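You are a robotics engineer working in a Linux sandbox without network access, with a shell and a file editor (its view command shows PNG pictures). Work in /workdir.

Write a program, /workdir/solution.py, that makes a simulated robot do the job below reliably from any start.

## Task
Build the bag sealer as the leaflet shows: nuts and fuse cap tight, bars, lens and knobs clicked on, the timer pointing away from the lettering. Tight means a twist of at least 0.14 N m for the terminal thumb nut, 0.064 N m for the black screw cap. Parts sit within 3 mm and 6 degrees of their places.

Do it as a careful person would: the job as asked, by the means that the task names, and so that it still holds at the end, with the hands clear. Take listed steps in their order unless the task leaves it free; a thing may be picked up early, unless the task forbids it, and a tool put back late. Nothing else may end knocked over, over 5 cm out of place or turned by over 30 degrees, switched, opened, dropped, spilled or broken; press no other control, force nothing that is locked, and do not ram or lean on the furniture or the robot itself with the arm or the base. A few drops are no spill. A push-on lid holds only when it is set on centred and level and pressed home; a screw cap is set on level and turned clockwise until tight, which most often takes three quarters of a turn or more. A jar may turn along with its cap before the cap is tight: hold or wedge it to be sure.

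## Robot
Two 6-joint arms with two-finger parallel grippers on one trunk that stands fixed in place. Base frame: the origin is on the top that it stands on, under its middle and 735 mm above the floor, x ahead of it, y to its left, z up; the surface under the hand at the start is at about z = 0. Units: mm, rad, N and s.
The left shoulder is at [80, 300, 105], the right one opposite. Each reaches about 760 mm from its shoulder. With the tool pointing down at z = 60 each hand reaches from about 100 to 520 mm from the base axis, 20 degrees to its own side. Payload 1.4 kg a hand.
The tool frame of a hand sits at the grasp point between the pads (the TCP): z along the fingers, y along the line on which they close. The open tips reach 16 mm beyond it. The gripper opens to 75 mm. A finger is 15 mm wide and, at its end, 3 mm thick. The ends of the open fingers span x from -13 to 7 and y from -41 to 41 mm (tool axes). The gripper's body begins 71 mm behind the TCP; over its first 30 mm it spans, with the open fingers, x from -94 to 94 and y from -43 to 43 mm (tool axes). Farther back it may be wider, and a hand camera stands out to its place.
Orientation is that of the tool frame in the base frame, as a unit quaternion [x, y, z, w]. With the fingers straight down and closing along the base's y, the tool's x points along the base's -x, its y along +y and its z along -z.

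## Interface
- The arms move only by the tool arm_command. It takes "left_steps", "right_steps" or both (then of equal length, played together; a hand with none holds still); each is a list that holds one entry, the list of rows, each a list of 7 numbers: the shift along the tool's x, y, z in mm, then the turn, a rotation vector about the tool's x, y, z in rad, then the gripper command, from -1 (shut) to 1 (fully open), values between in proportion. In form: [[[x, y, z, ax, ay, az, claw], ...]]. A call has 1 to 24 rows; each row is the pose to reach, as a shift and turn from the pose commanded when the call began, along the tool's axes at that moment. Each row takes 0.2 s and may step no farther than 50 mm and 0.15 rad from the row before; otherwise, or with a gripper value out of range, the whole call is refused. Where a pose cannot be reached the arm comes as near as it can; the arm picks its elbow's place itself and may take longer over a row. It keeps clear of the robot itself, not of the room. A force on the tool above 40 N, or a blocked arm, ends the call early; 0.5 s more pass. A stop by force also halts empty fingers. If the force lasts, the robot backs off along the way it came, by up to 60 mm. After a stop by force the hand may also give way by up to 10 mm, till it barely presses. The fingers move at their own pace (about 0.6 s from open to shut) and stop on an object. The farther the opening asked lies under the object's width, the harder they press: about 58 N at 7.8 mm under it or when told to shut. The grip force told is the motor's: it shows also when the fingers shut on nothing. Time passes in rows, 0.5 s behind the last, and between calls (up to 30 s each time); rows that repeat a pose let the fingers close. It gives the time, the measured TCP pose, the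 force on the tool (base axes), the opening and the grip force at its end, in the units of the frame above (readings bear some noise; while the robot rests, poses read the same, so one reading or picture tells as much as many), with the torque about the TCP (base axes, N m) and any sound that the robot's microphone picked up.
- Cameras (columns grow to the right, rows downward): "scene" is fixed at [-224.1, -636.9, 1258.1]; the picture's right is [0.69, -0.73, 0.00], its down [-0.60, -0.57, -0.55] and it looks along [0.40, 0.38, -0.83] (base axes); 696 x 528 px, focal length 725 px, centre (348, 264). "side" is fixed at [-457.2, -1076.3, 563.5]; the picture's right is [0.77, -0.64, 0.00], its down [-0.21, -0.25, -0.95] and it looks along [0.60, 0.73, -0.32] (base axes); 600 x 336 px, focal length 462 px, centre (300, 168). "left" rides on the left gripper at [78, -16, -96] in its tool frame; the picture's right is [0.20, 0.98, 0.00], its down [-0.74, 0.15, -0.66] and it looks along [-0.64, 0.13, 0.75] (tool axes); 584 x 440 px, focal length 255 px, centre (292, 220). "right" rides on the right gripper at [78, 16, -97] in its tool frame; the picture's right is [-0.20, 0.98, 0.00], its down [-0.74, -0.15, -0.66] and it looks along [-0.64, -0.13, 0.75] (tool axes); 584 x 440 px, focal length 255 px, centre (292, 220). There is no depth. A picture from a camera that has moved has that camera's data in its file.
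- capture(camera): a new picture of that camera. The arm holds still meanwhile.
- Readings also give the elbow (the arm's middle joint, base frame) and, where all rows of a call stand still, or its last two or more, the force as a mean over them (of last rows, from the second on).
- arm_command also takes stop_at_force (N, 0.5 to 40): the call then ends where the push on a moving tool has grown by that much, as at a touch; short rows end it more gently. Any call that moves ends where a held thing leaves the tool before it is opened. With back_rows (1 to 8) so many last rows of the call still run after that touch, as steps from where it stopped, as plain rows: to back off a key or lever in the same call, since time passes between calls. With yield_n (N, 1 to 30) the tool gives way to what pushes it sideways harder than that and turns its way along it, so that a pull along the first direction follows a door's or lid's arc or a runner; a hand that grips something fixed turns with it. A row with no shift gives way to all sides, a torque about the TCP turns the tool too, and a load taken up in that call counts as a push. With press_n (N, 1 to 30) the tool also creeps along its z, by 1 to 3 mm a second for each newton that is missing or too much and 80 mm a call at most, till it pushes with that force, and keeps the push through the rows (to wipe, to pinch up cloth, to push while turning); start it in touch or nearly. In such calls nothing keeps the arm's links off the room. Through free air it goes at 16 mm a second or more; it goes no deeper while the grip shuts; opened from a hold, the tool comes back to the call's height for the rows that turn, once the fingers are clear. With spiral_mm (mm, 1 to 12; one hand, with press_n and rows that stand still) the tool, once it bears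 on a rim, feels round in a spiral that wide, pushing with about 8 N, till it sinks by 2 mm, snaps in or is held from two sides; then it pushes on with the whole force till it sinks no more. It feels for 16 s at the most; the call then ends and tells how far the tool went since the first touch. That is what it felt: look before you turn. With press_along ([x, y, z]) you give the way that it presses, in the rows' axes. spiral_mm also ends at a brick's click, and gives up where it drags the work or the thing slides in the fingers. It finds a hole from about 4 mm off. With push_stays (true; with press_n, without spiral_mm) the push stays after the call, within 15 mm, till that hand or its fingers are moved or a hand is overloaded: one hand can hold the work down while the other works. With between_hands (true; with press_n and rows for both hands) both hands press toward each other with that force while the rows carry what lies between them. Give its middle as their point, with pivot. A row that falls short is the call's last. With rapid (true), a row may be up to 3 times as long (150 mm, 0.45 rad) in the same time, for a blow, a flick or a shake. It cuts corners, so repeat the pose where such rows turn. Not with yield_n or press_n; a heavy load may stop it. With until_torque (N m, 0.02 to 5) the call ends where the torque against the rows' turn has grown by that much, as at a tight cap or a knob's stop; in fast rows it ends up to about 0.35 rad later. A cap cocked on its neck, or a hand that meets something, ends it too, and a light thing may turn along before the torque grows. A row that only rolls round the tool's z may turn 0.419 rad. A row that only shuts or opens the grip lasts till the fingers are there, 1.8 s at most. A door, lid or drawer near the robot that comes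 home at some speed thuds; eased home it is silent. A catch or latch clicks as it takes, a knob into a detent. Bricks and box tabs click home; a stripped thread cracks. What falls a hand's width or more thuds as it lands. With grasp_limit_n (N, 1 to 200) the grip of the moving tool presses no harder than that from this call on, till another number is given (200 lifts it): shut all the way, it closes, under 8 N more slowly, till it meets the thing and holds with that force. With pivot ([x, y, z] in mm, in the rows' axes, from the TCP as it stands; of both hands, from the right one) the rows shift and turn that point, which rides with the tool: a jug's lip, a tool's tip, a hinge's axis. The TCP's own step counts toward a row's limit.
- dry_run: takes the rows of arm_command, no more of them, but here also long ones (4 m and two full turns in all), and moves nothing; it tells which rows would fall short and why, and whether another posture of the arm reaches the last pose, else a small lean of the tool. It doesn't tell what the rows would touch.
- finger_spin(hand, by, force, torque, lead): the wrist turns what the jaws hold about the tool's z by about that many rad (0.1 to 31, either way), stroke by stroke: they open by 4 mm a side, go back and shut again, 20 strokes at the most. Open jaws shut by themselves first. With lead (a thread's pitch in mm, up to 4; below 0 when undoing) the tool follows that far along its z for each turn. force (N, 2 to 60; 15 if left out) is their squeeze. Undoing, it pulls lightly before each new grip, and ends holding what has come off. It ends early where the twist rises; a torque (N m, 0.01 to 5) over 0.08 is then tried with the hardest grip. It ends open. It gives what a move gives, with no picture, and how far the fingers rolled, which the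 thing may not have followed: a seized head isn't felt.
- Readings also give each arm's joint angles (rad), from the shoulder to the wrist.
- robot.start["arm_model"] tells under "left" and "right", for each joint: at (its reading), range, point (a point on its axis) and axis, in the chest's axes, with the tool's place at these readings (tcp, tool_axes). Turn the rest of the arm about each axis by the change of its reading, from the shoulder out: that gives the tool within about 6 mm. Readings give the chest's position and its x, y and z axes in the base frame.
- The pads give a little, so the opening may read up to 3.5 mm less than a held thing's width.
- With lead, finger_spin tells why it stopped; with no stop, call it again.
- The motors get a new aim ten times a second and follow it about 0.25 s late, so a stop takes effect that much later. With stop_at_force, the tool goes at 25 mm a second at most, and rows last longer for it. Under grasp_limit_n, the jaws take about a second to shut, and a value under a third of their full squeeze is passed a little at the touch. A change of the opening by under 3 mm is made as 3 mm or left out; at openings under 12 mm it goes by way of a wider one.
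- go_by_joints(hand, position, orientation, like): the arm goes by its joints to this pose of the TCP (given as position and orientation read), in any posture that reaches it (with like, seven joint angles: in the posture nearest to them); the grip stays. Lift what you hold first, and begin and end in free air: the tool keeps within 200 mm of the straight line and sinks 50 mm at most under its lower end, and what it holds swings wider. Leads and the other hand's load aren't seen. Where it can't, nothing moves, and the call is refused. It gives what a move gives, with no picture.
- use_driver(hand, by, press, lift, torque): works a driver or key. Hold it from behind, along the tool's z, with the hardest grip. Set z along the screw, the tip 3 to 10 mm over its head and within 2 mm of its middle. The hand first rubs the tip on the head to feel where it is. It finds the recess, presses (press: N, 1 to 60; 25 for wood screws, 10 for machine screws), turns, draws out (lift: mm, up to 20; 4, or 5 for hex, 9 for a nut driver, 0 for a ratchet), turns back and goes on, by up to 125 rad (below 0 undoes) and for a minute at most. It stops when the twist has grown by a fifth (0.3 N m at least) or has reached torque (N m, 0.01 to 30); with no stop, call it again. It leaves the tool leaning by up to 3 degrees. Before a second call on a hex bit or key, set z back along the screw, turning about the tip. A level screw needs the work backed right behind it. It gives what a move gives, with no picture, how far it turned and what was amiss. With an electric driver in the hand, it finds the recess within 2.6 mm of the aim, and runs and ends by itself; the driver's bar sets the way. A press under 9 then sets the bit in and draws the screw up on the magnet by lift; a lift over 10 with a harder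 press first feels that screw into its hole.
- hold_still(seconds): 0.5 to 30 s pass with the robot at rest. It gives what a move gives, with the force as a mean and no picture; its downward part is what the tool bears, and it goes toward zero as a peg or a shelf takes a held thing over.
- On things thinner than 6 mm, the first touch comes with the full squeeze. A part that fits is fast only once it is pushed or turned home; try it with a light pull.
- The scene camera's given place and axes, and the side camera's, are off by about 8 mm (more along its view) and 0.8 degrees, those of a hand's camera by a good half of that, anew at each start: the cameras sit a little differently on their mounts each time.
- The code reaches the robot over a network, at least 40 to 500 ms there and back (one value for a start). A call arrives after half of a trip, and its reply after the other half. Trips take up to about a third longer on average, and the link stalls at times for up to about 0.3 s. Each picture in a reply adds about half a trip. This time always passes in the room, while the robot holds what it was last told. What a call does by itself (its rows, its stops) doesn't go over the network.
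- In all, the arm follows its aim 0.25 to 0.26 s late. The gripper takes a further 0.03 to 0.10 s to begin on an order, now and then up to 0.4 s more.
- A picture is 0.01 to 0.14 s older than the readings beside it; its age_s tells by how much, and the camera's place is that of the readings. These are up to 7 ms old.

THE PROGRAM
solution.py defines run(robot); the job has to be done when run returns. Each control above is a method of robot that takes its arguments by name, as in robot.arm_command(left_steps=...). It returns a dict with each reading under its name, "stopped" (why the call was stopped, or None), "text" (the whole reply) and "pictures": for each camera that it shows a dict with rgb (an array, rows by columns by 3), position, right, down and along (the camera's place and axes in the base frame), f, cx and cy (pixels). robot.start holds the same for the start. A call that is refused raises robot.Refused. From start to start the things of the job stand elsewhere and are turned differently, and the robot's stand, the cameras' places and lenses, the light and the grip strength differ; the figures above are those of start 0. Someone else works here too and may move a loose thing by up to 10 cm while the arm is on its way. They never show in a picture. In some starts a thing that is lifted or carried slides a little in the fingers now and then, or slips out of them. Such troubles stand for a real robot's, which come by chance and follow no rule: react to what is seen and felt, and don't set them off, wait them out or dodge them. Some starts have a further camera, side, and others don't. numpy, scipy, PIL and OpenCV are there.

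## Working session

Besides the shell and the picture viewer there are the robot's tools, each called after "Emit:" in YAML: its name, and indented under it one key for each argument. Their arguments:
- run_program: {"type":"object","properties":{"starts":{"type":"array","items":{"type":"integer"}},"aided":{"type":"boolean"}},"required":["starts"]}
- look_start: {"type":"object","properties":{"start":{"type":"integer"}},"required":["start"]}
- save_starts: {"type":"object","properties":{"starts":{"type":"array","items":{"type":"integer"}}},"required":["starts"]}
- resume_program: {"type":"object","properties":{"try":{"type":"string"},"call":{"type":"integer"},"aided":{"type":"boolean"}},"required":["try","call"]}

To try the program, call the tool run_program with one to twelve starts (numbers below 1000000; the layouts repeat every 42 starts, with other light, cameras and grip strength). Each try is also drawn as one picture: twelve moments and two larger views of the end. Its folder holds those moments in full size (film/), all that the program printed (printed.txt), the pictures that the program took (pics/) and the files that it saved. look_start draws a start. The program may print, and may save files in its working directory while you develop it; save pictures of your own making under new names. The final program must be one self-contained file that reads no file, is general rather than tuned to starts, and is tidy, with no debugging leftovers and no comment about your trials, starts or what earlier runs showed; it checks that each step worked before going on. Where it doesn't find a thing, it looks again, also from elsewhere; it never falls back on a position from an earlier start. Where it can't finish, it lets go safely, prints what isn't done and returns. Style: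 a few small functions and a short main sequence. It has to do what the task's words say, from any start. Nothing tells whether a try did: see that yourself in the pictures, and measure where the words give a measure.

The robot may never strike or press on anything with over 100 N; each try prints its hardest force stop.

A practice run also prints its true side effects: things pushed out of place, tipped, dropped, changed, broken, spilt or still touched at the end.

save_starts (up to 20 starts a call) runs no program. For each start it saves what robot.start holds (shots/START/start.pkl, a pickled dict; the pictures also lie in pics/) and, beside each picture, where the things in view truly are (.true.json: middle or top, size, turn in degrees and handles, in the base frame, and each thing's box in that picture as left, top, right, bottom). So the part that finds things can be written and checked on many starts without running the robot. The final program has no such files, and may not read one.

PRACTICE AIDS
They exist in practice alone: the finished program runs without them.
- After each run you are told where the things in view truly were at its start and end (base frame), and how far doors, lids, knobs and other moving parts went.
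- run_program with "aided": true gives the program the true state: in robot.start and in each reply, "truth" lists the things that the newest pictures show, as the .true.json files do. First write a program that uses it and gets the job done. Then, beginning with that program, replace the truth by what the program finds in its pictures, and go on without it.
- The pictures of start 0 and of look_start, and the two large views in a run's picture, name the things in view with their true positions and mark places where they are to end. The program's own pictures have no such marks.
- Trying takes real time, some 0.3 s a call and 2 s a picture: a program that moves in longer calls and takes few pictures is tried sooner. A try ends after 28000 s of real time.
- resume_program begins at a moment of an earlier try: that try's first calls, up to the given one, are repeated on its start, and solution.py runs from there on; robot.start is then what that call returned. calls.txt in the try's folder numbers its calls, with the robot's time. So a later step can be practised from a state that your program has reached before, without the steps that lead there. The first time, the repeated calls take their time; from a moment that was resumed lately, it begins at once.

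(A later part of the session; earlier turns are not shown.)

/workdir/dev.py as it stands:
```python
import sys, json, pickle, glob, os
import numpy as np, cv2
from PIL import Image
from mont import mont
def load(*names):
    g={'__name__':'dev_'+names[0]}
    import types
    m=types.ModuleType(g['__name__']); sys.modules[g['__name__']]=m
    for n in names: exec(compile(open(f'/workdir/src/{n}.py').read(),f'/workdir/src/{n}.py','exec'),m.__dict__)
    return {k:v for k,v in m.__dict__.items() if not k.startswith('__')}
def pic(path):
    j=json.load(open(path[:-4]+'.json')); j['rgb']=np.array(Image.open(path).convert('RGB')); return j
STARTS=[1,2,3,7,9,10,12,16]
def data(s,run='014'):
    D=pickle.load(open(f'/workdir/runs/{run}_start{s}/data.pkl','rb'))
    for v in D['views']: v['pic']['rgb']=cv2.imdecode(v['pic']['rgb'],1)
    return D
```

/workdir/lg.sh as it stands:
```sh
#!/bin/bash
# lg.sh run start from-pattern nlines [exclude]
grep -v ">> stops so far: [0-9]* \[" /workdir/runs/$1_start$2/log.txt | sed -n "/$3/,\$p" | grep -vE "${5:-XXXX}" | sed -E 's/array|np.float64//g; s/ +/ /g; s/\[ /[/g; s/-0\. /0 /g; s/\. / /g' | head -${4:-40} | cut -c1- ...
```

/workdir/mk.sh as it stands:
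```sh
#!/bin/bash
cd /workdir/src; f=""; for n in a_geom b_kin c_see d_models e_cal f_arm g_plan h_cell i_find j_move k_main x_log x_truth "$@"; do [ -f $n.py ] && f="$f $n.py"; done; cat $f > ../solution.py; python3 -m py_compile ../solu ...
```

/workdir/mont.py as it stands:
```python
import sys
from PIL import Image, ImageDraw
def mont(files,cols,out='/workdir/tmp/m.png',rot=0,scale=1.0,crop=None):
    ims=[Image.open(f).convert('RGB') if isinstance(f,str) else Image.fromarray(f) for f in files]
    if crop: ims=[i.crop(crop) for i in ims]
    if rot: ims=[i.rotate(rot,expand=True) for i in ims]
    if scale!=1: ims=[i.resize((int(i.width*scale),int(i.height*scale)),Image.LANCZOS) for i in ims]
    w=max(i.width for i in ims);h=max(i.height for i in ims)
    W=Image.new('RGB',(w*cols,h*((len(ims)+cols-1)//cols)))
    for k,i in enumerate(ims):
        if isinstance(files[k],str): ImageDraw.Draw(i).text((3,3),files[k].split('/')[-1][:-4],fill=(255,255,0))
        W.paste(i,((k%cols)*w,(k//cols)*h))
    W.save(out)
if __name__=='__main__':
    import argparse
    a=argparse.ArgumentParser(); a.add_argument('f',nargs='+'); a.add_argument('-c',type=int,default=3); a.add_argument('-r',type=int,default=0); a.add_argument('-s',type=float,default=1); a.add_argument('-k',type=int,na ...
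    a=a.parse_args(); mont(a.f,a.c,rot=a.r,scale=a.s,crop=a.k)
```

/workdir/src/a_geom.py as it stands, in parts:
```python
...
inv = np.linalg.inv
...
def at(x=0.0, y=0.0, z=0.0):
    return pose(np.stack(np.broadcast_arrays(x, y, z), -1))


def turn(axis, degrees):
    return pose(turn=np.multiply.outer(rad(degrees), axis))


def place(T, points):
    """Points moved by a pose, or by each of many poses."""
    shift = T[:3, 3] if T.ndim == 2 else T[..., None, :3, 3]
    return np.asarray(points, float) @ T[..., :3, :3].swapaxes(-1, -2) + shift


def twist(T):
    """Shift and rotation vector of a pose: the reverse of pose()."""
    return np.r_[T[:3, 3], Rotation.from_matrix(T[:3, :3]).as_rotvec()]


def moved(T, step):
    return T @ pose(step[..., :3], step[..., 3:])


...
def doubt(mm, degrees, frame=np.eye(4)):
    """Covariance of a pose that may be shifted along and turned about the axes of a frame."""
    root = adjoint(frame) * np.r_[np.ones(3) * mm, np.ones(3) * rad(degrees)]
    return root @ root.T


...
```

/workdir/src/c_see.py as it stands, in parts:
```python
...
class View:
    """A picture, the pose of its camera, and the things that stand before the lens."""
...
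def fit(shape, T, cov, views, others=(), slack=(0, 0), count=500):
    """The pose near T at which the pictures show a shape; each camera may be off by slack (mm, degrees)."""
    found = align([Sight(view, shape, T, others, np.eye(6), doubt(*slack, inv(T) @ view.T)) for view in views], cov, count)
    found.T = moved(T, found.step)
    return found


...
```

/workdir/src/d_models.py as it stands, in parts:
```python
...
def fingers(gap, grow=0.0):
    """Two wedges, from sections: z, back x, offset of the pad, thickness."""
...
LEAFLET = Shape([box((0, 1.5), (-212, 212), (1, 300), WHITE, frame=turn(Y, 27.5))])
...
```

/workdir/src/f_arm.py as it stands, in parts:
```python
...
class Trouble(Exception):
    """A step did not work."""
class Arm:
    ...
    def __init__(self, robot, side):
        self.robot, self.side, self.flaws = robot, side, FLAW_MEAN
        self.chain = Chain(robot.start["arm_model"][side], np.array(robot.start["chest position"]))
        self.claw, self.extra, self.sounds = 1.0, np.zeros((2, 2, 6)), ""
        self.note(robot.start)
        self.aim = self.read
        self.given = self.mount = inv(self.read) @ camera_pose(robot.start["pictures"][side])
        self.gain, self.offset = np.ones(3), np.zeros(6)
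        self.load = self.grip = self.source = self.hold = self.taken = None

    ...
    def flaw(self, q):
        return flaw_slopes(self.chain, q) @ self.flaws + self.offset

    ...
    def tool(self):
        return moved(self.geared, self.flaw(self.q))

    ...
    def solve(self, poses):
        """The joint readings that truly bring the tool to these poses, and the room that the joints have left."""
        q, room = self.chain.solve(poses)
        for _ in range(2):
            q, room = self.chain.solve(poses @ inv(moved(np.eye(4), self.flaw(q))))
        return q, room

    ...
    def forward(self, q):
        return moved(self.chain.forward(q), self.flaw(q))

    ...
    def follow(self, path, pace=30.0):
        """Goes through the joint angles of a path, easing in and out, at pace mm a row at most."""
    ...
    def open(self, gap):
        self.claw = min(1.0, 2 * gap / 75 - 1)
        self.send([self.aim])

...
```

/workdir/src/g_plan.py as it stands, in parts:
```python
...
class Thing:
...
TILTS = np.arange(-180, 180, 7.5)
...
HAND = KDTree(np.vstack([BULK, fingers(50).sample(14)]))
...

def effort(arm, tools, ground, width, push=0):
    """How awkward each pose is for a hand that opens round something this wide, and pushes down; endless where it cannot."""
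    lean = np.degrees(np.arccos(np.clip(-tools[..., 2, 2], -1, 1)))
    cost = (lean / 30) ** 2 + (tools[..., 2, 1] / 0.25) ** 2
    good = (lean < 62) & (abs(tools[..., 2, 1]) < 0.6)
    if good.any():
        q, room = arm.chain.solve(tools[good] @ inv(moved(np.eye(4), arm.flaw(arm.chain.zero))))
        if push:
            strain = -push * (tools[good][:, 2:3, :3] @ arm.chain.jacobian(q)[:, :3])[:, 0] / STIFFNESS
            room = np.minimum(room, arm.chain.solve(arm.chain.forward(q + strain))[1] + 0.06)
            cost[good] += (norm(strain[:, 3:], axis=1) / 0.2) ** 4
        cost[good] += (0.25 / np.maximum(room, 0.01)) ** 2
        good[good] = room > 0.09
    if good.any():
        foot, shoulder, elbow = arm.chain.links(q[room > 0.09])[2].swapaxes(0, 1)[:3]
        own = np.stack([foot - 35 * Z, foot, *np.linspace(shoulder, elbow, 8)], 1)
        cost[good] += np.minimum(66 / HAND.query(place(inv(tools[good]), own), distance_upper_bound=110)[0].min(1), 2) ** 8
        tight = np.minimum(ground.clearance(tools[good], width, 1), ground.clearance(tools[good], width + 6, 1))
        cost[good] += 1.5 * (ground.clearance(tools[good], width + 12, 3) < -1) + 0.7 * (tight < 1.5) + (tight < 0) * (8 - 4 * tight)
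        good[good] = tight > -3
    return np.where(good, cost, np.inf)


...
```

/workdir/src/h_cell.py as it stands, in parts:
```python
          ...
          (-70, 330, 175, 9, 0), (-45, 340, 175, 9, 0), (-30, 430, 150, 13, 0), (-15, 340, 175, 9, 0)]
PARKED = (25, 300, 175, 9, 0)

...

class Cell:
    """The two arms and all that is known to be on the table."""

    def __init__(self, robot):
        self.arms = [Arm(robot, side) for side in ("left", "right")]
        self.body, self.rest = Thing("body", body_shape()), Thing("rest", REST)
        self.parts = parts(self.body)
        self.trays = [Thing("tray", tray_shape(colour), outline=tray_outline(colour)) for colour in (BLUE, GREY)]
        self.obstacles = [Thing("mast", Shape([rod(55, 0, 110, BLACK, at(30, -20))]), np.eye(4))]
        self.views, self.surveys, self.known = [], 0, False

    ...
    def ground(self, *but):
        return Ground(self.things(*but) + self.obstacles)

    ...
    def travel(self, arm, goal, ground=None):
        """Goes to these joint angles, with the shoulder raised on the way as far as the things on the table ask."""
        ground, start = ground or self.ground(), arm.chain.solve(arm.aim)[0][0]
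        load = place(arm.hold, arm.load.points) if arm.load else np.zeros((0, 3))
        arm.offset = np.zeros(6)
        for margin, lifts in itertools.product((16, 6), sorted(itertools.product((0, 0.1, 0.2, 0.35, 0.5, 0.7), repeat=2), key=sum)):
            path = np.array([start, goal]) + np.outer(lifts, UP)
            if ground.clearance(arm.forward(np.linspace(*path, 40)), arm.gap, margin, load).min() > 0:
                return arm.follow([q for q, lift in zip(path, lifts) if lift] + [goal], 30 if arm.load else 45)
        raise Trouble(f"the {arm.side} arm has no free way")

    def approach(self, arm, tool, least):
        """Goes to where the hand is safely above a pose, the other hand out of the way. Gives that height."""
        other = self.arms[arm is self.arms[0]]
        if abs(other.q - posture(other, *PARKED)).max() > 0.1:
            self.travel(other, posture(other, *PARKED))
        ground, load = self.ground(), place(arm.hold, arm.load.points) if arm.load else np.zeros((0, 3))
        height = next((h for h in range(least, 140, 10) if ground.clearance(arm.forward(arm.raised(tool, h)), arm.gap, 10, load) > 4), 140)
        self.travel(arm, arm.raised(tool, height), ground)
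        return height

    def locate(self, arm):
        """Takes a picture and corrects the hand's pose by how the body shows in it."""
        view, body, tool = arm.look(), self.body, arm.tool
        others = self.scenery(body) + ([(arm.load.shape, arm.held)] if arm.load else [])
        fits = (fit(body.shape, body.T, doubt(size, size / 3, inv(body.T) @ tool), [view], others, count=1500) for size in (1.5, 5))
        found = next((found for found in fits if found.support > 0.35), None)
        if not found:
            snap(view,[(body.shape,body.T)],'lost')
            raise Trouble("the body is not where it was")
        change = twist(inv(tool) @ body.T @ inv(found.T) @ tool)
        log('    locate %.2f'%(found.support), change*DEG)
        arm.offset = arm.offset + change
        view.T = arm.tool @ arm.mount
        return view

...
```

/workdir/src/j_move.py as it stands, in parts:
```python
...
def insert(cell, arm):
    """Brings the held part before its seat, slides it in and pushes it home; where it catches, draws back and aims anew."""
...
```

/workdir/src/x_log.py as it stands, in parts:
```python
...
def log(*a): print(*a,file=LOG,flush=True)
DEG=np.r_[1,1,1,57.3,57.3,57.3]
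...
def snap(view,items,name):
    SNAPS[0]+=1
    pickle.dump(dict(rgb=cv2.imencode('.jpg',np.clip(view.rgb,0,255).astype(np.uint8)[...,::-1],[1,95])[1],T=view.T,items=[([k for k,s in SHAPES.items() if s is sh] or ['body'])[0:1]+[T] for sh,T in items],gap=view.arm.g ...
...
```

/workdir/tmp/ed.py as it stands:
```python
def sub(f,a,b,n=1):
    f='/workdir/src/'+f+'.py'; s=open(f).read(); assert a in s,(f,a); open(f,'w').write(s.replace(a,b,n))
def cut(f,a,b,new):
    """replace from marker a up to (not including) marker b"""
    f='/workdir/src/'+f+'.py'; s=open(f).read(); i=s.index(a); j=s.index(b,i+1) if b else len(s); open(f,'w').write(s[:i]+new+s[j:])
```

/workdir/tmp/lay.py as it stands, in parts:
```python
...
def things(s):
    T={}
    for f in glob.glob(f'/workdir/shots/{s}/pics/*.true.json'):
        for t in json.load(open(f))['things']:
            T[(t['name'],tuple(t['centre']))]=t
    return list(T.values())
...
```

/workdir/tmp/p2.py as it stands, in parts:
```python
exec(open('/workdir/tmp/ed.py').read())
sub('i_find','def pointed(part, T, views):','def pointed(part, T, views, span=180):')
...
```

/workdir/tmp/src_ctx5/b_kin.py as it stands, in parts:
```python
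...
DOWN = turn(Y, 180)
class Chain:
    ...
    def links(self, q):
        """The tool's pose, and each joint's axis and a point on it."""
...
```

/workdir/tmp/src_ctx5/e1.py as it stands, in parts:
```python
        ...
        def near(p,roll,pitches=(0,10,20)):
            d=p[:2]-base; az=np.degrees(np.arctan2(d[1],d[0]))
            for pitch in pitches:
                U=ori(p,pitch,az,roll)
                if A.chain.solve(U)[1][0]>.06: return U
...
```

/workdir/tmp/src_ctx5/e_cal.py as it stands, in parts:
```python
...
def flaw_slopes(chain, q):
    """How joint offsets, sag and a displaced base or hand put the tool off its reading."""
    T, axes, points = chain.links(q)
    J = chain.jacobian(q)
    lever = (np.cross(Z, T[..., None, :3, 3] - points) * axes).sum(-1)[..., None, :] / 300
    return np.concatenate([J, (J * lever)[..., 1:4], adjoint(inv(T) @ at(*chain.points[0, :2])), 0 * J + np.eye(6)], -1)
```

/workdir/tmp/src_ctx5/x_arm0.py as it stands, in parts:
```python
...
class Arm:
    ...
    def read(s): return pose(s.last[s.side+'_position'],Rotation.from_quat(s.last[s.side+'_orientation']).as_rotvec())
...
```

View /workdir/tmp/m.png

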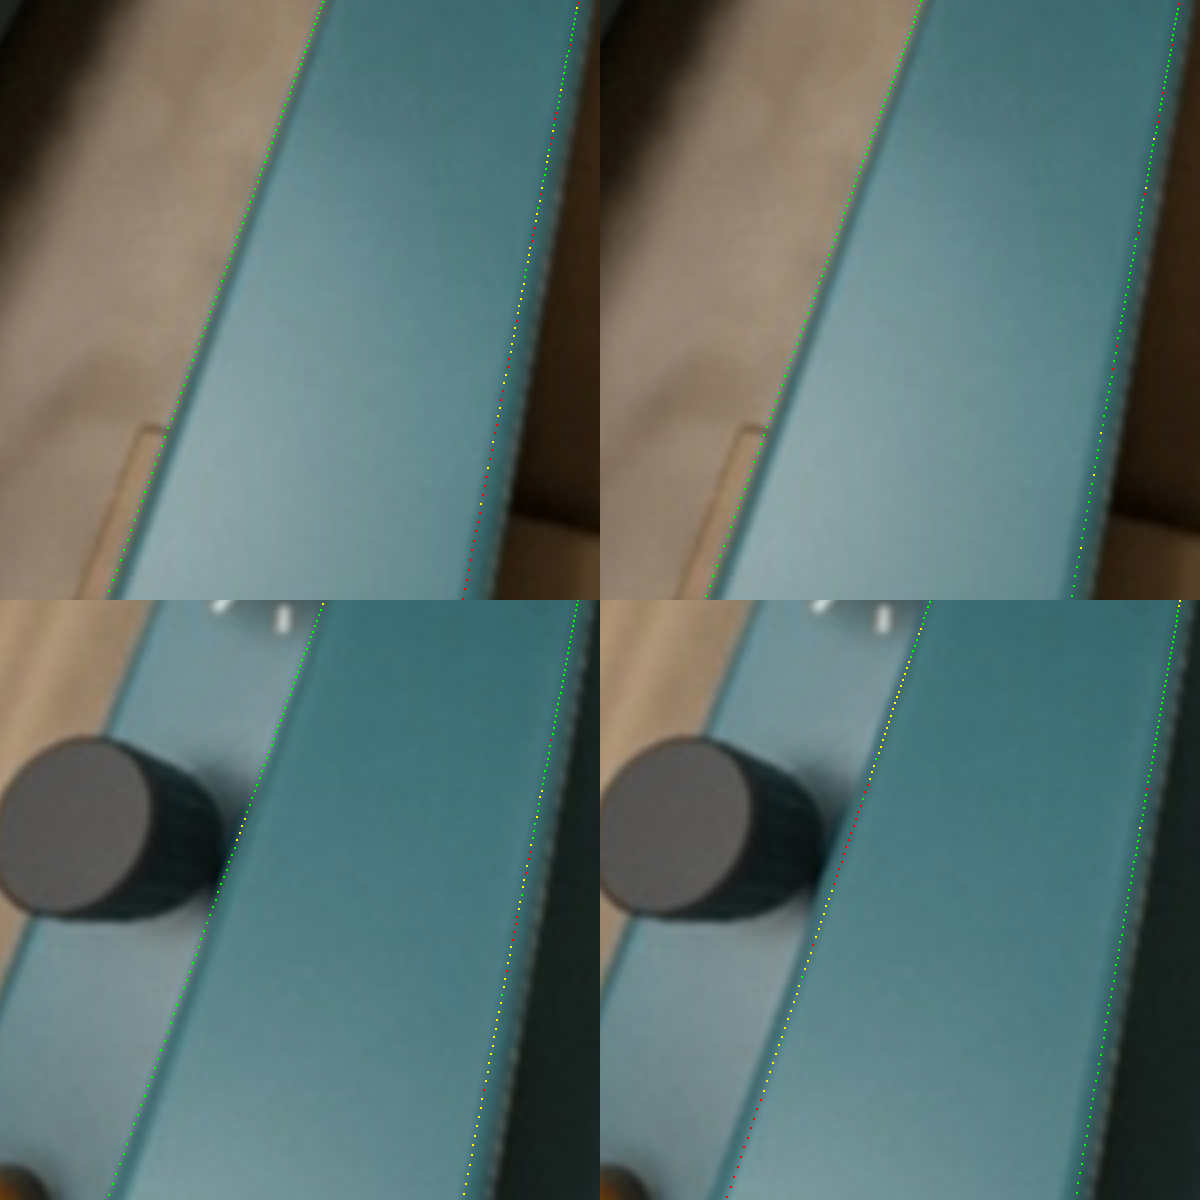

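```bash
cd /workdir && cp tmp/c_see_025.py src/c_see.py && python3 - <<'E'
exec(open('/workdir/tmp/ed.py').read())
# world-frame offset
sub('f_arm',"self.gain, self.offset = np.ones(3), np.zeros(6)","self.gain, self.offset = np.ones(3), np.eye(4)")
sub('f_arm',"return flaw_slopes(self.chain, q) @ self.flaws + self.offset","return moved(np.eye(4), flaw_slopes(self.chain, q) @ self.flaws)")
sub('f_arm',"return moved(self.geared, self.flaw(self.q))","return self.offset @ self.geared @ self.flaw(self.q)")
sub('f_arm',"q, room = self.chain.solve(poses @ inv(moved(np.eye(4), self.flaw(q))))","q, room = self.chain.solve(inv(self.offset) @ poses @ inv(self.flaw(q)))")
sub('f_arm',"return moved(self.chain.forward(q), self.flaw(q))","return self.offset @ self.chain.forward(q) @ self.flaw(q)")
sub('g_plan',"inv(moved(np.eye(4), arm.flaw(arm.chain.zero)))","inv(arm.flaw(arm.chain.zero))")
sub('h_cell',"arm.offset = np.zeros(6)","arm.offset = np.eye(4)")
cut('h_cell',"        fits = (fit(body.shape, body.T, doubt(size","        view.T = arm.tool @ arm.mount",'''        fits = []
        for size in itertools.takewhile(lambda _: not fits or fits[0].support < 0.6, (1.5, 5)):
            fits.append(fit(body.shape, body.T, doubt(size, size / 3, inv(body.T) @ tool), [view], others, count=1500))
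        found = fits[-1] if fits[-1].support > fits[0].support + 0.02 else fits[0]
        if found.support < 0.35:
            snap(view,[(body.shape,body.T)],'lost')
            raise Trouble("the body is not where it was")
        log('    locate',*('%.2f'%f.support for f in fits), twist(inv(tool) @ body.T @ inv(found.T) @ tool)*DEG)
        arm.offset = body.T @ inv(found.T) @ arm.offset
''')
E
./lg.sh 025 5 "^== spring" 30 "still|down|RES|bore|way |calibrated|^tray|^leaflet|^body|settled"; grep -c . runs/025_start5/log.txt; grep "^plan spring" runs/025_start5/log.txt | cut -c1-130; grep "RES spring" runs/025_start5/log.txt | head -2
```

```text
== spring t 1237.8 cpu 101
plan spring right take 3.4 on 3.1 direct 6.4 spots 0 contact [0 0 31] tilt -45.0 inset 7
 >> right hand out of reach, approached as far as the arm can: row 11 (row 11: the arm would meet the other arm; short by 10.0 mm and 0.017 rad) []
TROUBLE the right arm was stopped: out of reach
 >> left hand out of reach, approached as far as the arm can: row 1 (row 1: the arm would meet the other arm; short by 6.0 mm and 0.017 rad) []
plan spring right take 6.3 on 5.9 direct 12.2 spots 159 contact [0 0 31] tilt -45.0 inset 11
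 >> right hand out of reach, approached as far as the arm can: row 10 (row 10: the arm would meet the other arm; short by 22.0 mm and 0.035 rad) []
TROUBLE the right arm was stopped: out of reach
 >> right hand out of reach, approached as far as the arm can: row 1 (row 1: the arm would meet the other arm; short by 5.0 mm and 0.0 rad) []
plan spring right take 8.8 on 7.1 direct 17.2 spots 155 contact [0 0 31] tilt -45.0 inset 11
 >> right hand out of reach, approached as far as the arm can: row 10 (row 10: the arm would meet the other arm; short by 20.0 mm and 0.035 rad) []
TROUBLE the right arm was stopped: out of reach
 >> right hand out of reach, approached as far as the arm can: row 2 (row 2: the arm would meet the other arm; short by 6.0 mm and 0.017 rad) []
 >> left hand out of reach, approached as far as the arm can: row 1 (row 1: the arm would meet the other arm; short by 6.0 mm and 0.017 rad) []
plan spring right take 11.5 on 7.1 direct 22.4 spots 159 contact [0 0 31] tilt -45.0 inset 11
 >> right hand out of reach, approached as far as the arm can: row 10 (row 10: the arm would meet the other arm; short by 21.0 mm and 0.035 rad) []
TROUBLE the right arm was stopped: out of reach
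 >> right hand out of reach, approached as far as the arm can: row 2 (row 2: the arm would meet the other arm; short by 3.0 mm and 0.0 rad) []
plan spring right take 14.0 on 7.1 direct 27.4 spots 159 contact [0 0 31] tilt -45.0 inset 11
 >> right hand out of reach, approached as far as the arm can: row 10 (row 10: the arm would meet the other arm; short by 19.0 mm and 0.035 rad) []
TROUBLE the right arm was stopped: out of reach
 >> right hand out of reach, approached as far as the arm can: row 1 (row 1: the arm would meet the other arm; short by 6.0 mm and 0.017 rad) []
plan spring right take 16.8 on 7.1 direct 32.7 spots 157 contact [0 0 31] tilt -45.0 inset 11
 >> right hand out of reach, approached as far as the arm can: row 10 (row 10: the arm would meet the other arm; short by 20.0 mm and 0.035 rad) []
TROUBLE the right arm was stopped: out of reach
 >> right hand out of reach, approached as far as the arm can: row 3 (row 3: the arm would meet the other arm; short by 6.0 mm and 0.017 rad) []
plan spring right take 18.8 on 7.1 direct 37.2 spots 159 contact [0 0 31] tilt -45.0 inset 11
 >> right hand out of reach, approached as far as the arm can: row 10 (row 10: the arm would meet the other arm; short by 21.0 mm and 0.035 rad) []
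TROUBLE the right arm was stopped: out of reach
 >> right hand out of reach, approached as far as the arm can: row 4 (row 4: the arm would meet the other arm; short by 7.0 mm and 0.017 rad) []
818
plan spring right take 3.4 on 3.1 direct 6.4 spots 0 contact [ 0  0 31] tilt -45.0 inset 7
plan spring right take 6.3 on 5.9 direct 12.2 spots 159 contact [ 0  0 31] tilt -45.0 inset 11
plan spring right take 8.8 on 7.1 direct 17.2 spots 155 contact [ 0  0 31] tilt -45.0 inset 11
plan spring right take 11.5 on 7.1 direct 22.4 spots 159 contact [ 0  0 31] tilt -45.0 inset 11
plan spring right take 14.0 on 7.1 direct 27.4 spots 159 contact [ 0  0 31] tilt -45.0 inset 11
plan spring right take 16.8 on 7.1 direct 32.7 spots 157 contact [ 0  0 31] tilt -45.0 inset 11
plan spring right take 18.8 on 7.1 direct 37.2 spots 159 contact [ 0  0 31] tilt -45.0 inset 11
plan spring right take 21.2 on 7.1 direct 42.1 spots 157 contact [ 0  0 31] tilt -45.0 inset 11
plan spring right take 24.0 on 7.1 direct 47.4 spots 157 contact [ 0  0 31] tilt -45.0 inset 11
plan spring right take 26.8 on 7.1 direct 52.7 spots 155 contact [ 0  0 31] tilt -45.0 inset 11
plan spring right take 28.7 on 7.1 direct 57.1 spots 159 contact [ 0  0 31] tilt -45.0 inset 11
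plan spring right take 33.0 on 7.1 direct 63.8 spots 159 contact [ 0  0 31] tilt -45.0 inset 11
RES spring [134.7 349.8  20. ] [-7.3  2.8 -1. ] tilt 0/0 True
RES spring [136.7 347.3  20. ] [-5.3  0.3 -1. ] tilt 0/0 True
```

```bash
cd /workdir && cat tmp/lay.py | head -20; python3 - <<'E'
import sys; sys.path.insert(0,'tmp')
from lay import things
import numpy as np
for s in range(42):
    T=things(s); T=T.values() if isinstance(T,dict) else T
    for t in T:
        for t in (t if isinstance(t,list) else [t]):
            c=np.array(t['centre']); d=np.hypot(c[0]-60,abs(c[1])-300)
            if d<150 or c[0]<130 or c[0]>480 or abs(c[1])>480:
                if not any(k in t['name'] for k in('leaflet','tray','rest')): print(s,t['name'],c,'d %.0f'%d,t['tilt'])
E
```

```text
import json,glob,sys
import numpy as np
def things(s):
    T={}
    for f in glob.glob(f'/workdir/shots/{s}/pics/*.true.json'):
        for t in json.load(open(f))['things']:
            T[(t['name'],tuple(t['centre']))]=t
    return list(T.values())
if __name__=='__main__':
    by={}
    for s in list(range(42))+[42,43,44,84]:
        for t in things(s): by.setdefault(t['name'],[]).append((s,t))
    for n,L in by.items():
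        L2=[(s,t) for s,t in L if s<42]
        C=np.array([t['centre'] for s,t in L2])
        print(n,len(L2),L2[0][1]['size'],'x',C[:,0].min(),C[:,0].max(),'y',C[:,1].min(),C[:,1].max())
        print('    tilted:',[(s,t['tilt'],int(t['centre'][2])) for s,t in L2 if t['tilt']>2])
        if n in('sealer body','sealer arm','white insulator bar','heating strip','brown non-stick cover'): print('    yaw',[int(t['yaw']) for s,t in L2])
        if n in('return spring','glass fuse','black screw cap') or 'fuse' in n: print('    z',[int(t['centre'][2]) for s,t in L2 if t['tilt']<=2])
    for s in (0,42,84): print([(t['centre'],t['yaw']) for t in things(s) if t['name'] in('sealer body','return spring','orange lamp lens')])
0 return spring [175. 240.  21.] d 130 0
0 black screw cap [ 371. -481.   11.] d 360 89
1 terminal thumb nut [269. 491.  13.] d 283 0
2 terminal thumb nut [494. 363.   9.] d 439 27
3 return spring [139. 406.  21.] d 132 0
3 terminal thumb nut [228. 509.   7.] d 268 0
3 terminal thumb nut [341. 551.   9.] d 377 46
4 terminal thumb nut [494. 260.   9.] d 436 27
5 return spring [142. 347.  21.] d 95 0
5 terminal thumb nut [278. 496.  13.] d 293 0
6 terminal thumb nut [484. 474.  13.] d 458 0
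6 orange lamp lens [ 563. -265.    8.] d 504 0
7 terminal thumb nut [256. 512.  13.] d 289 0
7 terminal thumb nut [494. 410.   9.] d 448 26
8 terminal thumb nut [420. 482.  13.] d 403 0
8 orange lamp lens [ 199. -333.   14.] d 143 0
9 return spring [200. 322.  21.] d 142 0
10 terminal thumb nut [494. 374.   9.] d 440 28
10 orange lamp lens [ 349. -490.    8.] d 346 180
11 terminal thumb nut [280. 540.  13.] d 326 0
12 brown non-stick cover [449. 498.  16.] d 436 0
12 terminal thumb nut [237. 545.  10.] d 302 90
13 return spring [121. 222.  21.] d 99 0
14 return spring [149. 305.  21.] d 89 0
14 terminal thumb nut [338. 499.   9.] d 342 27
15 terminal thumb nut [492. 370.   7.] d 438 0
16 return spring [118. 243.  21.] d 81 0
16 terminal thumb nut [110. 463.   7.] d 170 0
17 return spring [143. 251.  21.] d 96 0
18 return spring [147. 246.  21.] d 102 0
18 terminal thumb nut [493. 353.   7.] d 436 0
19 return spring [164. 281.  21.] d 106 0
19 terminal thumb nut [495. 335.   9.] d 436 22
21 brown non-stick cover [488. 418.  16.] d 444 0
21 return spring [193. 355.  21.] d 144 0
21 terminal thumb nut [337. 492.  13.] d 337 0
21 terminal thumb nut [296. 491.  13.] d 304 0
23 return spring [202. 337.  21.] d 147 0
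24 terminal thumb nut [494. 307.   7.] d 434 0
25 return spring [160. 261.  21.] d 107 0
25 black screw cap [ 208. -291.   12.] d 148 90
27 return spring [165. 337.  21.] d 111 0
27 terminal thumb nut [312. 504.  13.] d 324 0
27 terminal thumb nut [236. 481.   7.] d 252 0
29 terminal thumb nut [492. 358.   9.] d 436 30
31 return spring [182. 382.  21.] d 147 0
31 terminal thumb nut [257. 549.   9.] d 318 27
35 return spring [147. 283.  21.] d 89 0
37 red hinge pin [ 510. -373.    9.] d 456 0
38 return spring [160. 271.  21.] d 104 0
39 return spring [146. 276.  21.] d 89 0
40 red hinge pin [ 545. -367.    9.] d 490 8
41 return spring [167. 271.  21.] d 111 0
41 red hinge pin [ 504. -339.    9.] d 446 90
```

```bash
cd /workdir && cat > tmp/sv.py <<'E'
"""load a survey dump as a Cell"""
import sys,os; sys.path.insert(0,'/workdir'); sys.path.insert(0,'/workdir/tmp')
from dev import *
import time,types
os.makedirs('/tmp/scratch',exist_ok=True); _d=os.getcwd(); os.chdir('/tmp/scratch')
G=load('a_geom','b_kin','c_see','d_models','e_cal','f_arm','g_plan','h_cell','i_find','j_move','k_main','x_log','x_truth','x_dev'); os.chdir(_d)
globals().update(G); M=sys.modules['dev_a_geom']
def verbose(on=True): M.log=print if on else (lambda *a:None)
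verbose(False)
def survey(run,s,n=1):
    D=pickle.load(open(f'/workdir/runs/{run}_start{s}/survey{n}.pkl','rb'))
    robot=types.SimpleNamespace(start=pickle.load(open(f'/workdir/shots/{s%42}/start.pkl','rb')))
    c=Cell(robot)
    for a,(fl,m) in zip(c.arms,D['arms']): a.flaws,a.mount=fl,m
    for j,T,m,side in D['views']:
        rgb=cv2.imdecode(j,1)[...,::-1]; v=View(dict(rgb=rgb,f=254.9,cx=292,cy=220),np.ones(3),T,[(fingers(75,.7),inv(m))]); v.rgb=rgb.astype(np.float32)/.8; v.arm=c.arms[side=='right']; c.views.append(v)
    c.body.T=D['body']; c.rest.T=D['rest']
    for t,T in zip(c.trays,D['trays']): t.T=T
    c.obstacles.append(Thing('leaflet',LEAFLET,D['leaflet']))
    for p,(done,T) in zip(c.parts,D['parts']): p.done,p.T=done,T
    c.truth=D['truth']; c.P={p.name:p for p in c.parts}
    return c
E
cat > tmp/t1.py <<'E'
from sv import *
c=survey('025',5,2); p=c.P['spring']; g=c.ground(p); arm=c.arms[0]
print(arm.chain.limits,arm.chain.points)
for x,y in [(137,347),(121,222),(149,305),(118,243),(160,271),(175,240)]:
    T=at(x,y,0); best=[]
    for arm in c.arms:
        tools=T@p.symmetries@np.array([gr.tool for gr in p.grips[:48]])[:,None]
        e=effort(arm,tools,g,17); i,j=np.unravel_index(e.argmin(),e.shape)
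        print((x,y),arm.side,'%.1f'%e.min(),TILTS[i],tools[i,j,:3,2].round(2),tools[i,j,:3,0].round(2),arm.chain.solve(tools[i,j])[0].round(2))
    arm=c.arms[0]; q,room=arm.chain.solve(tools.reshape(-1,4,4)); lean=np.degrees(np.arccos(-tools.reshape(-1,4,4)[:,2,2]))
    ok=(room>.05)&(lean<62)
    foot, shoulder, elbow = arm.chain.links(q[ok])[2].swapaxes(0, 1)[:3]
    own = np.stack([foot - 35 * Z, foot, *np.linspace(shoulder, elbow, 8)], 1); TT=tools.reshape(-1,4,4)[ok]
    d=HAND.query(place(inv(TT), own))[0].min(1)
    for k in np.argsort(-d)[:4]: print('     d %.0f room %.2f'%(d[k],room[ok][k]),TT[k,:3,2].round(2),TT[k,:3,0].round(2),q[ok][k].round(2))
E
cd tmp && python3 t1.py
```

```text
[[-2.6  3. ]
 [-1.5  2.1]
 [ 0.   3.1]
 [-1.5  1.5]
 [ 0.   3.1]
 [-2.1  2.1]] [[ 59.9 299.9  64.1]
 [ 79.9 299.9 105. ]
 [105.7 299.9 367.8]
 [357.6 299.9 353.1]
 [396.4 299.9 278.8]
 [356.7 299.9 243.8]]
(137, 347) left 87.7 52.5 [-0.6 -0.6 -0.6] [-0.4 -0.4  0.8] [[-0.7  0.5  2.2  1.4  1.5  0.1]]
(137, 347) right 4.3 -45.0 [ 0.   0.7 -0.7] [-0.  -0.7 -0.7] [[ 1.4  1.1  0.7  0.6  1.5 -0.1]]
     d 48 room 0.08 [-0.8 -0.4 -0.5] [-0.4 -0.2  0.9] [-0.5  0.6  2.1  1.4  1.6 -0. ]
     d 47 room 0.09 [-0.6 -0.6 -0.5] [-0.3 -0.3  0.9] [-0.7  0.6  2.1  1.4  1.5  0. ]
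     d 46 room 0.09 [-0.8 -0.2 -0.5] [-0.5 -0.1  0.9] [-0.4  0.6  2.1  1.4  1.7 -0.1]
     d 42 room 0.14 [-0.7 -0.4 -0.6] [-0.5 -0.3  0.8] [-0.5  0.5  2.2  1.4  1.6 -0. ]
(121, 222) left 35.1 45.0 [-0.3  0.6 -0.7] [-0.3  0.6  0.7] [[ 1.   0.4  2.2  1.4  1.6 -0. ]]
(121, 222) right 0.7 -22.5 [ 0.1  0.4 -0.9] [-0.2 -0.9 -0.4] [[1.5 0.8 1.  0.9 1.6 0.1]]
     d 54 room 0.07 [-0.4  0.8 -0.5] [-0.2  0.4  0.9] [ 1.   0.6  2.1  1.5  1.6 -0. ]
     d 53 room 0.06 [-0.6  0.6 -0.5] [-0.3  0.3  0.9] [0.8 0.6 2.1 1.5 1.5 0. ]
     d 50 room 0.08 [-0.8  0.4 -0.5] [-0.4  0.2  0.9] [0.7 0.6 2.1 1.5 1.4 0.1]
     d 49 room 0.08 [-0.2  0.8 -0.5] [-0.1  0.5  0.9] [ 1.2  0.6  2.1  1.5  1.7 -0.1]
(149, 305) left 256.3 0.0 [ 0.  0. -1.] [-1.  0. -0.] [[-0.  -0.5  2.6  1.1  1.6 -0. ]]
(149, 305) right 2.1 -37.5 [ 0.2  0.6 -0.8] [-0.2 -0.8 -0.6] [[1.4 1.  0.8 0.7 1.6 0.1]]
     d 47 room 0.09 [-0.9  0.  -0.5] [-0.5  0.   0.9] [-0.   0.6  2.1  1.4  1.6 -0. ]
     d 46 room 0.09 [-0.8 -0.2 -0.5] [-0.5 -0.1  0.9] [-0.2  0.6  2.1  1.4  1.5  0. ]
     d 44 room 0.10 [-0.8  0.2 -0.5] [-0.5  0.1  0.9] [ 0.1  0.6  2.1  1.4  1.7 -0.1]
     d 41 room 0.14 [-0.8  0.  -0.6] [-0.6  0.   0.8] [-0.   0.5  2.2  1.4  1.6 -0. ]
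(118, 243) left 256.4 0.0 [ 0. -0. -1.] [-0.7  0.7 -0. ] [[ 0.8 -0.6  2.6  1.1  1.6 -0. ]]
(118, 243) right 1.1 -30.0 [ 0.1  0.5 -0.9] [-0.2 -0.8 -0.5] [[1.5 0.8 1.1 0.7 1.7 0.1]]
     d 41 room 0.11 [-0.6  0.6 -0.5] [-0.3  0.3  0.9] [ 0.8  0.6  2.2  1.4  1.6 -0. ]
     d 40 room 0.11 [-0.8  0.4 -0.5] [-0.4  0.2  0.9] [0.6 0.6 2.2 1.4 1.5 0. ]
     d 39 room 0.11 [-0.4  0.8 -0.5] [-0.2  0.4  0.9] [ 1.   0.6  2.2  1.4  1.6 -0. ]
     d 36 room 0.16 [-0.6  0.6 -0.6] [-0.4  0.4  0.8] [ 0.8  0.5  2.2  1.4  1.6 -0. ]
(160, 271) left 41.3 15.0 [-0.1 -0.2 -1. ] [-0.5 -0.8  0.3] [[-0.3 -0.3  2.5  1.1  1.4  0.7]]
(160, 271) right 1.6 -37.5 [ 0.2  0.6 -0.8] [-0.2 -0.8 -0.6] [[1.4 0.8 1.1 0.6 1.6 0.1]]
     d 55 room 0.05 [-0.8  0.2 -0.5] [-0.5  0.1  0.9] [0.3 0.7 2.  1.5 1.6 0. ]
     d 54 room 0.06 [-0.8  0.4 -0.5] [-0.4  0.2  0.9] [ 0.4  0.7  2.   1.5  1.6 -0.1]
     d 53 room 0.06 [-0.9  0.  -0.5] [-0.5  0.   0.9] [0.1 0.7 2.1 1.5 1.5 0.1]
     d 52 room 0.11 [-0.8  0.2 -0.6] [-0.6  0.2  0.8] [0.3 0.5 2.1 1.4 1.6 0. ]
(175, 240) left 1.8 7.5 [ 0.   0.1 -1. ] [0.3 1.  0.1] [[ 0.9 -0.4  2.5  1.1  1.7 -0.9]]
(175, 240) right 1.1 -30.0 [ 0.1  0.5 -0.9] [-0.2 -0.8 -0.5] [[1.4 0.8 1.1 0.7 1.6 0.1]]
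     d 66 room 0.05 [-0.7  0.4 -0.6] [-0.5  0.3  0.8] [ 0.5  0.6  2.   1.5  1.6 -0. ]
     d 66 room 0.43 [-0.2 -0.3 -0.9] [-0.5 -0.8  0.4] [-0.2 -0.2  2.5  1.1  1.3  0.8]
     d 65 room 0.12 [-0.6  0.3 -0.7] [-0.6  0.3  0.7] [ 0.5  0.5  2.   1.4  1.6 -0. ]
     d 65 room 0.06 [-0.8  0.2 -0.6] [-0.6  0.2  0.8] [0.4 0.6 2.  1.5 1.5 0.1]/workdir/tmp/t1.py:10: RuntimeWarning: invalid value encountered in arccos
  arm=c.arms[0]; q,room=arm.chain.solve(tools.reshape(-1,4,4)); lean=np.degrees(np.arccos(-tools.reshape(-1,4,4)[:,2,2]))
```

```bash
cd /workdir && python3 - <<'E'
from dev import *
ims=[np.array(Image.open(glob.glob(f'shots/{s}/pics/*scene.png')[0]).convert('RGB')) for s in (5,16,3,39)]
mont(ims,2)
E
```

```text
(no output)
```

View /workdir/tmp/m.png

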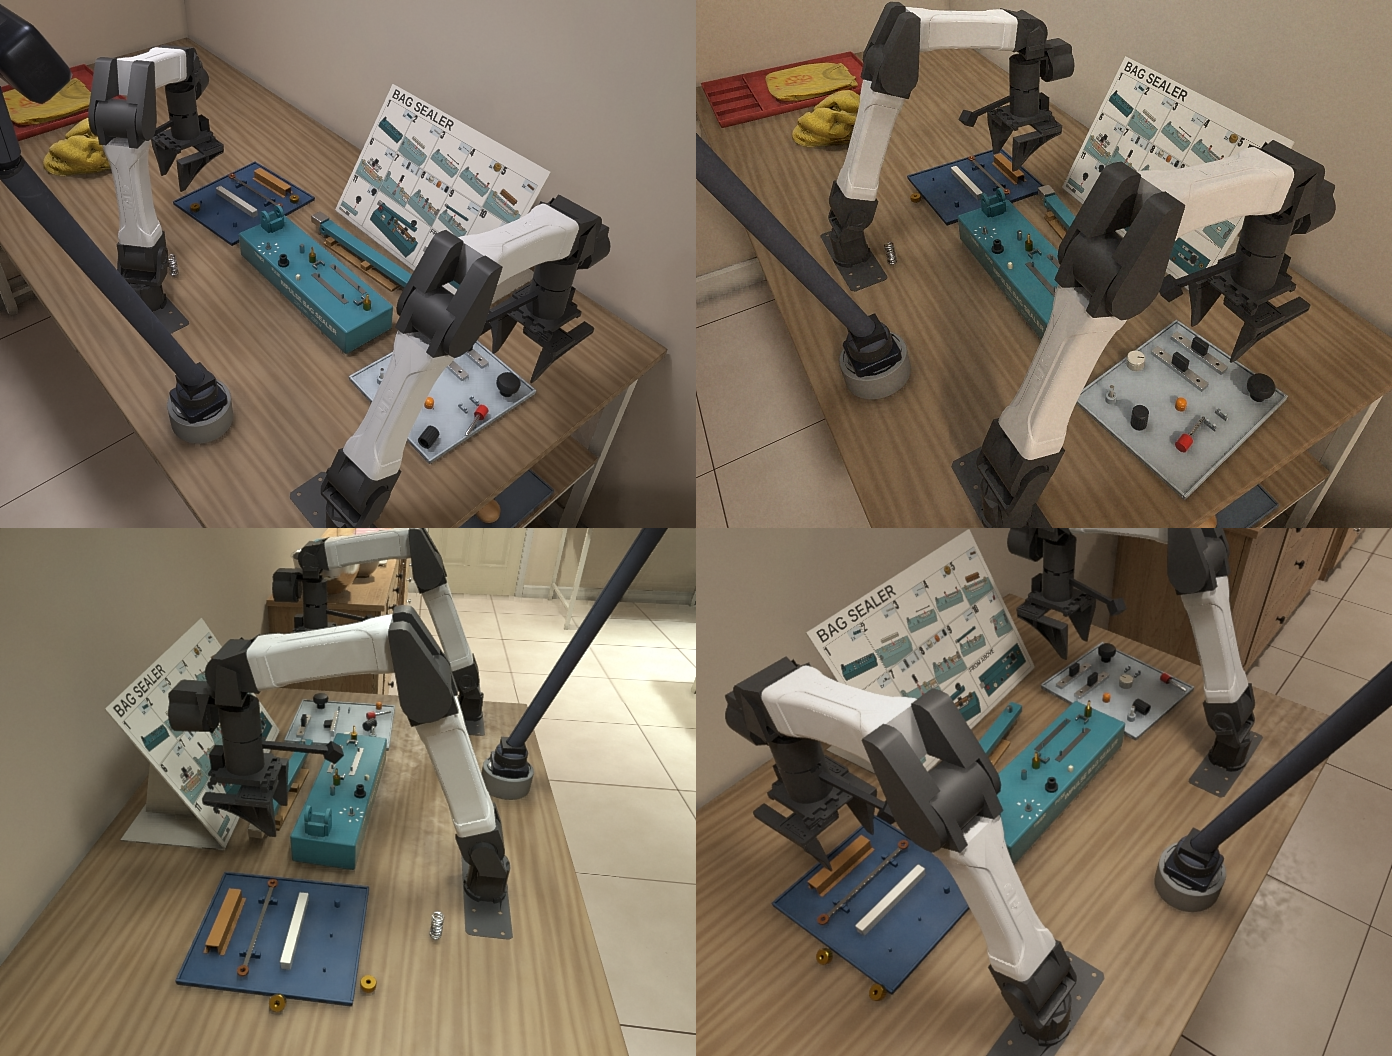

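```bash
cd /workdir && python3 - <<'E'
exec(open('/workdir/tmp/ed.py').read())
cut('g_plan',"        foot, shoulder, elbow = arm.chain.links(q[room","        tight = np.minimum(",'''        own = column(arm, q[room > 0.09])
        for points in (own, column(arm.other, posture(arm.other, *ASIDE)[None])):
            cost[good] += np.minimum(66 / HAND.query(place(inv(tools[good]), points), distance_upper_bound=110)[0].min(1), 2) ** 8
''')
sub('g_plan',"def effort(",'''PARKED, ASIDE = (25, 300, 175, 9, 0), (65, 260, 175, 7, 0)


def posture(arm, outward, radius, height, pitch, roll):
    """Joint angles for a hand that is swung outward from straight ahead, mirrored for the right arm."""
    k = 1 if arm.side == "left" else -1
    T = at(*arm.chain.points[0, :2]) @ turn(Z, outward * k) @ at(radius, 0, height) @ turn(Y, -pitch) @ turn(Z, roll * k) @ DOWN
    return arm.chain.solve(T)[0][0]


def column(arm, q):
    """Points along an arm's foot and upper arm, which no hand can come near."""
    foot, shoulder, elbow = arm.chain.links(q)[2].swapaxes(0, 1)[:3]
    return np.stack([foot - 35 * Z, foot, *np.linspace(shoulder, elbow, 8)], 1)


def effort(''')
sub('g_plan',"""        own = column(arm, q[room > 0.09])
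        for points in (own, column(arm.other, posture(arm.other, *ASIDE)[None])):""","""        for points in (column(arm, q[room > 0.09]), column(arm.other, posture(arm.other, *ASIDE)[None])):""")
cut('h_cell',"PARKED = (25","class Cell:","\n\n")
sub('h_cell',"""        self.body, self.rest = Thing("body",""","""        self.arms[0].other, self.arms[1].other = self.arms[::-1]
        self.body, self.rest = Thing("body",""")
cut('h_cell',"        other = self.arms[arm is self.arms[0]]","        ground, load = self.ground(), place(arm.hold",'''        away = posture(arm.other, *(ASIDE if abs(tool[1, 3] - arm.other.chain.points[0, 1]) < 170 else PARKED))
        if abs(arm.other.q - away).max() > 0.1:
            self.travel(arm.other, away)
''')
sub('f_arm',"self.load = self.grip = self.source = self.hold = self.taken = None","self.other = self.load = self.grip = self.source = self.hold = self.taken = None")
E
cat > tmp/t1.py <<'E'
from sv import *
from lay import things
c=survey('025',5,2); p=c.P['spring']; g=c.ground(p)
P=[(s,t['centre'][:2]) for s in range(42) for t in things(s) if t['name']=='return spring' and np.hypot(t['centre'][0]-60,t['centre'][1]-300)<150]
for s,(x,y) in P:
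    T=at(x-4,y,0); o=''
    for arm in c.arms:
        tools=T@p.symmetries@np.array([gr.tool for gr in p.grips[:48]])[:,None]
        e=effort(arm,tools,g,17); i,j=np.unravel_index(e.argmin(),e.shape); t=tools[i,j]
        o+=' | %s %.1f '%(arm.side,e.min())
        if e.min()<30:
            q=arm.chain.solve(t)[0]; d=[HAND.query(place(inv(t),pts))[0].min() for pts in (column(arm,q),column(arm.other,posture(arm.other,*ASIDE)[None]))]
            o+='z%s q%s d %.0f %.0f'%(t[:3,2].round(1),q[0],*d)
    print(s,(x,y),o)
print(posture(c.arms[0],*ASIDE),column(c.arms[0],posture(c.arms[0],*ASIDE)[None]))
E
cd tmp && python3 t1.py
```

```text
0 (175.0, 240.0)  | left 2.3 z[-0.1 -0.1 -1. ] q[ 0.1 -0.4  2.5  1.1  1.5  0.9] d 61 458 | right 1.5 z[ 0.3  0.4 -0.9] q[1.4 0.8 1.  0.8 1.7 0.3] d 236 73
3 (139.0, 406.0)  | left 1.6 z[ 0.2 -0.2 -1. ] q[-1.5 -0.3  2.5  1.1  1.4  0.9] d 66 631 | right inf 
5 (142.0, 347.0)  | left 82.5  | right 260.3 
9 (200.0, 322.0)  | left 0.9 z[-0.  -0.1 -1. ] q[-0.6 -0.4  2.5  1.1  1.5  1. ] d 70 549 | right 3.0 z[ 0.   0.7 -0.7] q[ 1.3  1.   0.8  0.5  1.4 -0.2] d 245 73
13 (121.0, 222.0)  | left 44.8  | right 1.8 z[-0.3  0.5 -0.8] q[ 1.4  0.7  1.3  0.6  1.2 -0.6] d 244 82
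14 (149.0, 305.0)  | left 256.3  | right 119.5 
16 (118.0, 243.0)  | left 256.4  | right 3.0 z[-0.4  0.6 -0.7] q[ 1.4  0.7  1.4  0.4  1.1 -0.6] d 250 69
17 (143.0, 251.0)  | left 256.3  | right 3.0 z[-0.2  0.7 -0.7] q[ 1.4  0.7  1.4  0.3  1.2 -0.4] d 251 69
18 (147.0, 246.0)  | left 88.9  | right 2.6 z[-0.2  0.7 -0.7] q[ 1.3  0.7  1.5  0.3  1.2 -0.4] d 252 76
19 (164.0, 281.0)  | left 53.8  | right 4.0 z[-0.2  0.7 -0.7] q[ 1.3  0.8  1.2  0.4  1.2 -0.4] d 248 62
21 (193.0, 355.0)  | left 0.8 z[ 0.  -0.1 -1. ] q[-0.8 -0.4  2.5  1.1  1.5  1. ] d 73 573 | right inf 
23 (202.0, 337.0)  | left 0.6 z[-0.  0. -1.] q[-0.6 -0.4  2.5  1.1  1.6  1.3] d 75 542 | right 5.5 z[ 0.2  0.7 -0.7] q[1.4 1.1 0.7 0.6 1.6 0. ] d 241 62
25 (160.0, 261.0)  | left 45.3  | right 2.7 z[-0.2  0.7 -0.7] q[ 1.3  0.7  1.3  0.4  1.2 -0.4] d 250 73
27 (165.0, 337.0)  | left 16.0 z[-0.7 -0.2 -0.7] q[-0.3  0.4  2.1  1.4  1.6 -0. ] d 50 608 | right 110.6 
31 (182.0, 382.0)  | left 0.6 z[ 0. -0. -1.] q[-0.3 -0.5  2.5  1.1  1.6 -1.4] d 75 591 | right inf 
35 (147.0, 283.0)  | left 256.3  | right 14.3 z[-0.2  0.7 -0.7] q[ 1.4  0.8  1.2  0.4  1.2 -0.3] d 248 48
38 (160.0, 271.0)  | left 75.0  | right 3.3 z[-0.2  0.7 -0.7] q[ 1.3  0.8  1.3  0.4  1.2 -0.4] d 249 66
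39 (146.0, 276.0)  | left 256.3  | right 7.8 z[-0.2  0.7 -0.7] q[ 1.4  0.8  1.3  0.4  1.2 -0.3] d 249 53
41 (167.0, 271.0)  | left 26.5 z[ 0.1  0.4 -0.9] q[ 1.  -0.3  2.6  1.2  1.8 -0.7] d 44 420 | right 3.6 z[ 0.   0.7 -0.7] q[ 1.4  0.7  1.4  0.3  1.4 -0.2] d 253 64
[-1.1  0.   1.6  1.4  1.6 -0. ] [[[ 59.9 299.9  29.1]
  [ 59.9 299.9  64.1]
  [ 68.4 318.1 105. ]
  [ 68.8 319.  142.7]
  [ 69.2 319.9 180.4]
  [ 69.7 320.8 218.1]
  [ 70.1 321.7 255.8]
  [ 70.5 322.6 293.5]
  [ 70.9 323.5 331.3]
  [ 71.4 324.4 369. ]]]
```

```bash
cd /workdir
cat > src/e9.py <<'E'

def run(robot):
    cell=Cell(robot); rng=np.random.default_rng(int(robot.start['left_position'][0]*10)); L,R=cell.arms; out=[]
    part=[p for p in cell.parts if p.name=='spring'][0]
    def trial(arm,tag,n):
        for k in range(n):
            for _ in range(200):
                a,r=rng.uniform(-1.2,1.2),rng.uniform(78,125)
                T=at(60+r*np.cos(a),300+r*np.sin(a),rng.uniform(22,50))@turn(Z,rng.uniform(0,360,60))@turn(X,rng.uniform(-20,20,60)*rng.integers(2))@turn(Y,180+rng.uniform(-60,60,60))
                q,room=arm.chain.solve(T); ok=room>0.06
                if not ok.any(): continue
                q,T=q[ok],T[ok]
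                col=column(L,q if arm is L else L.q[None])
                d=HAND.query(place(inv(T),col))[0].min(1); ok=(d>18)&(d<68)
                if ok.any(): break
            i=np.flatnonzero(ok)[d[ok].argmax()] if rng.random()<.4 else rng.choice(np.flatnonzero(ok))
            q0=arm.chain.solve(arm.aim)[0][0]; far=q[i]+(np.r_[0,0.25,-0.45,0.2,0,0] if arm is L else np.r_[-0.3,-0.1,0,0,0,0])
            path=np.vstack([np.linspace(q0,far,7)[1:],np.linspace(far,q[i],5)[1:]])
            rows=[[*map(float,twist(inv(arm.aim)@U)),0.] for U in arm.chain.forward(path)]
            try: r=robot.dry_run(**{arm.side+'_steps':[rows]}); text=r['text']
            except robot.Refused as e: text='REF '+str(e)
            out.append((tag,q[i],L.q,d[i],text))
            if k<6: log(tag,q[i],d[i],text[:400])
    cell.arms[1].follow([posture(R,*PARKED)],45); L.follow([posture(L,*PARKED)],45)
    trial(L,'own',350)
    L.follow([posture(L,*ASIDE)],45); trial(R,'aside',200)
    pickle.dump(out,open('dry.pkl','wb'))
E
./mk.sh e9
```

```text
(no output)
```

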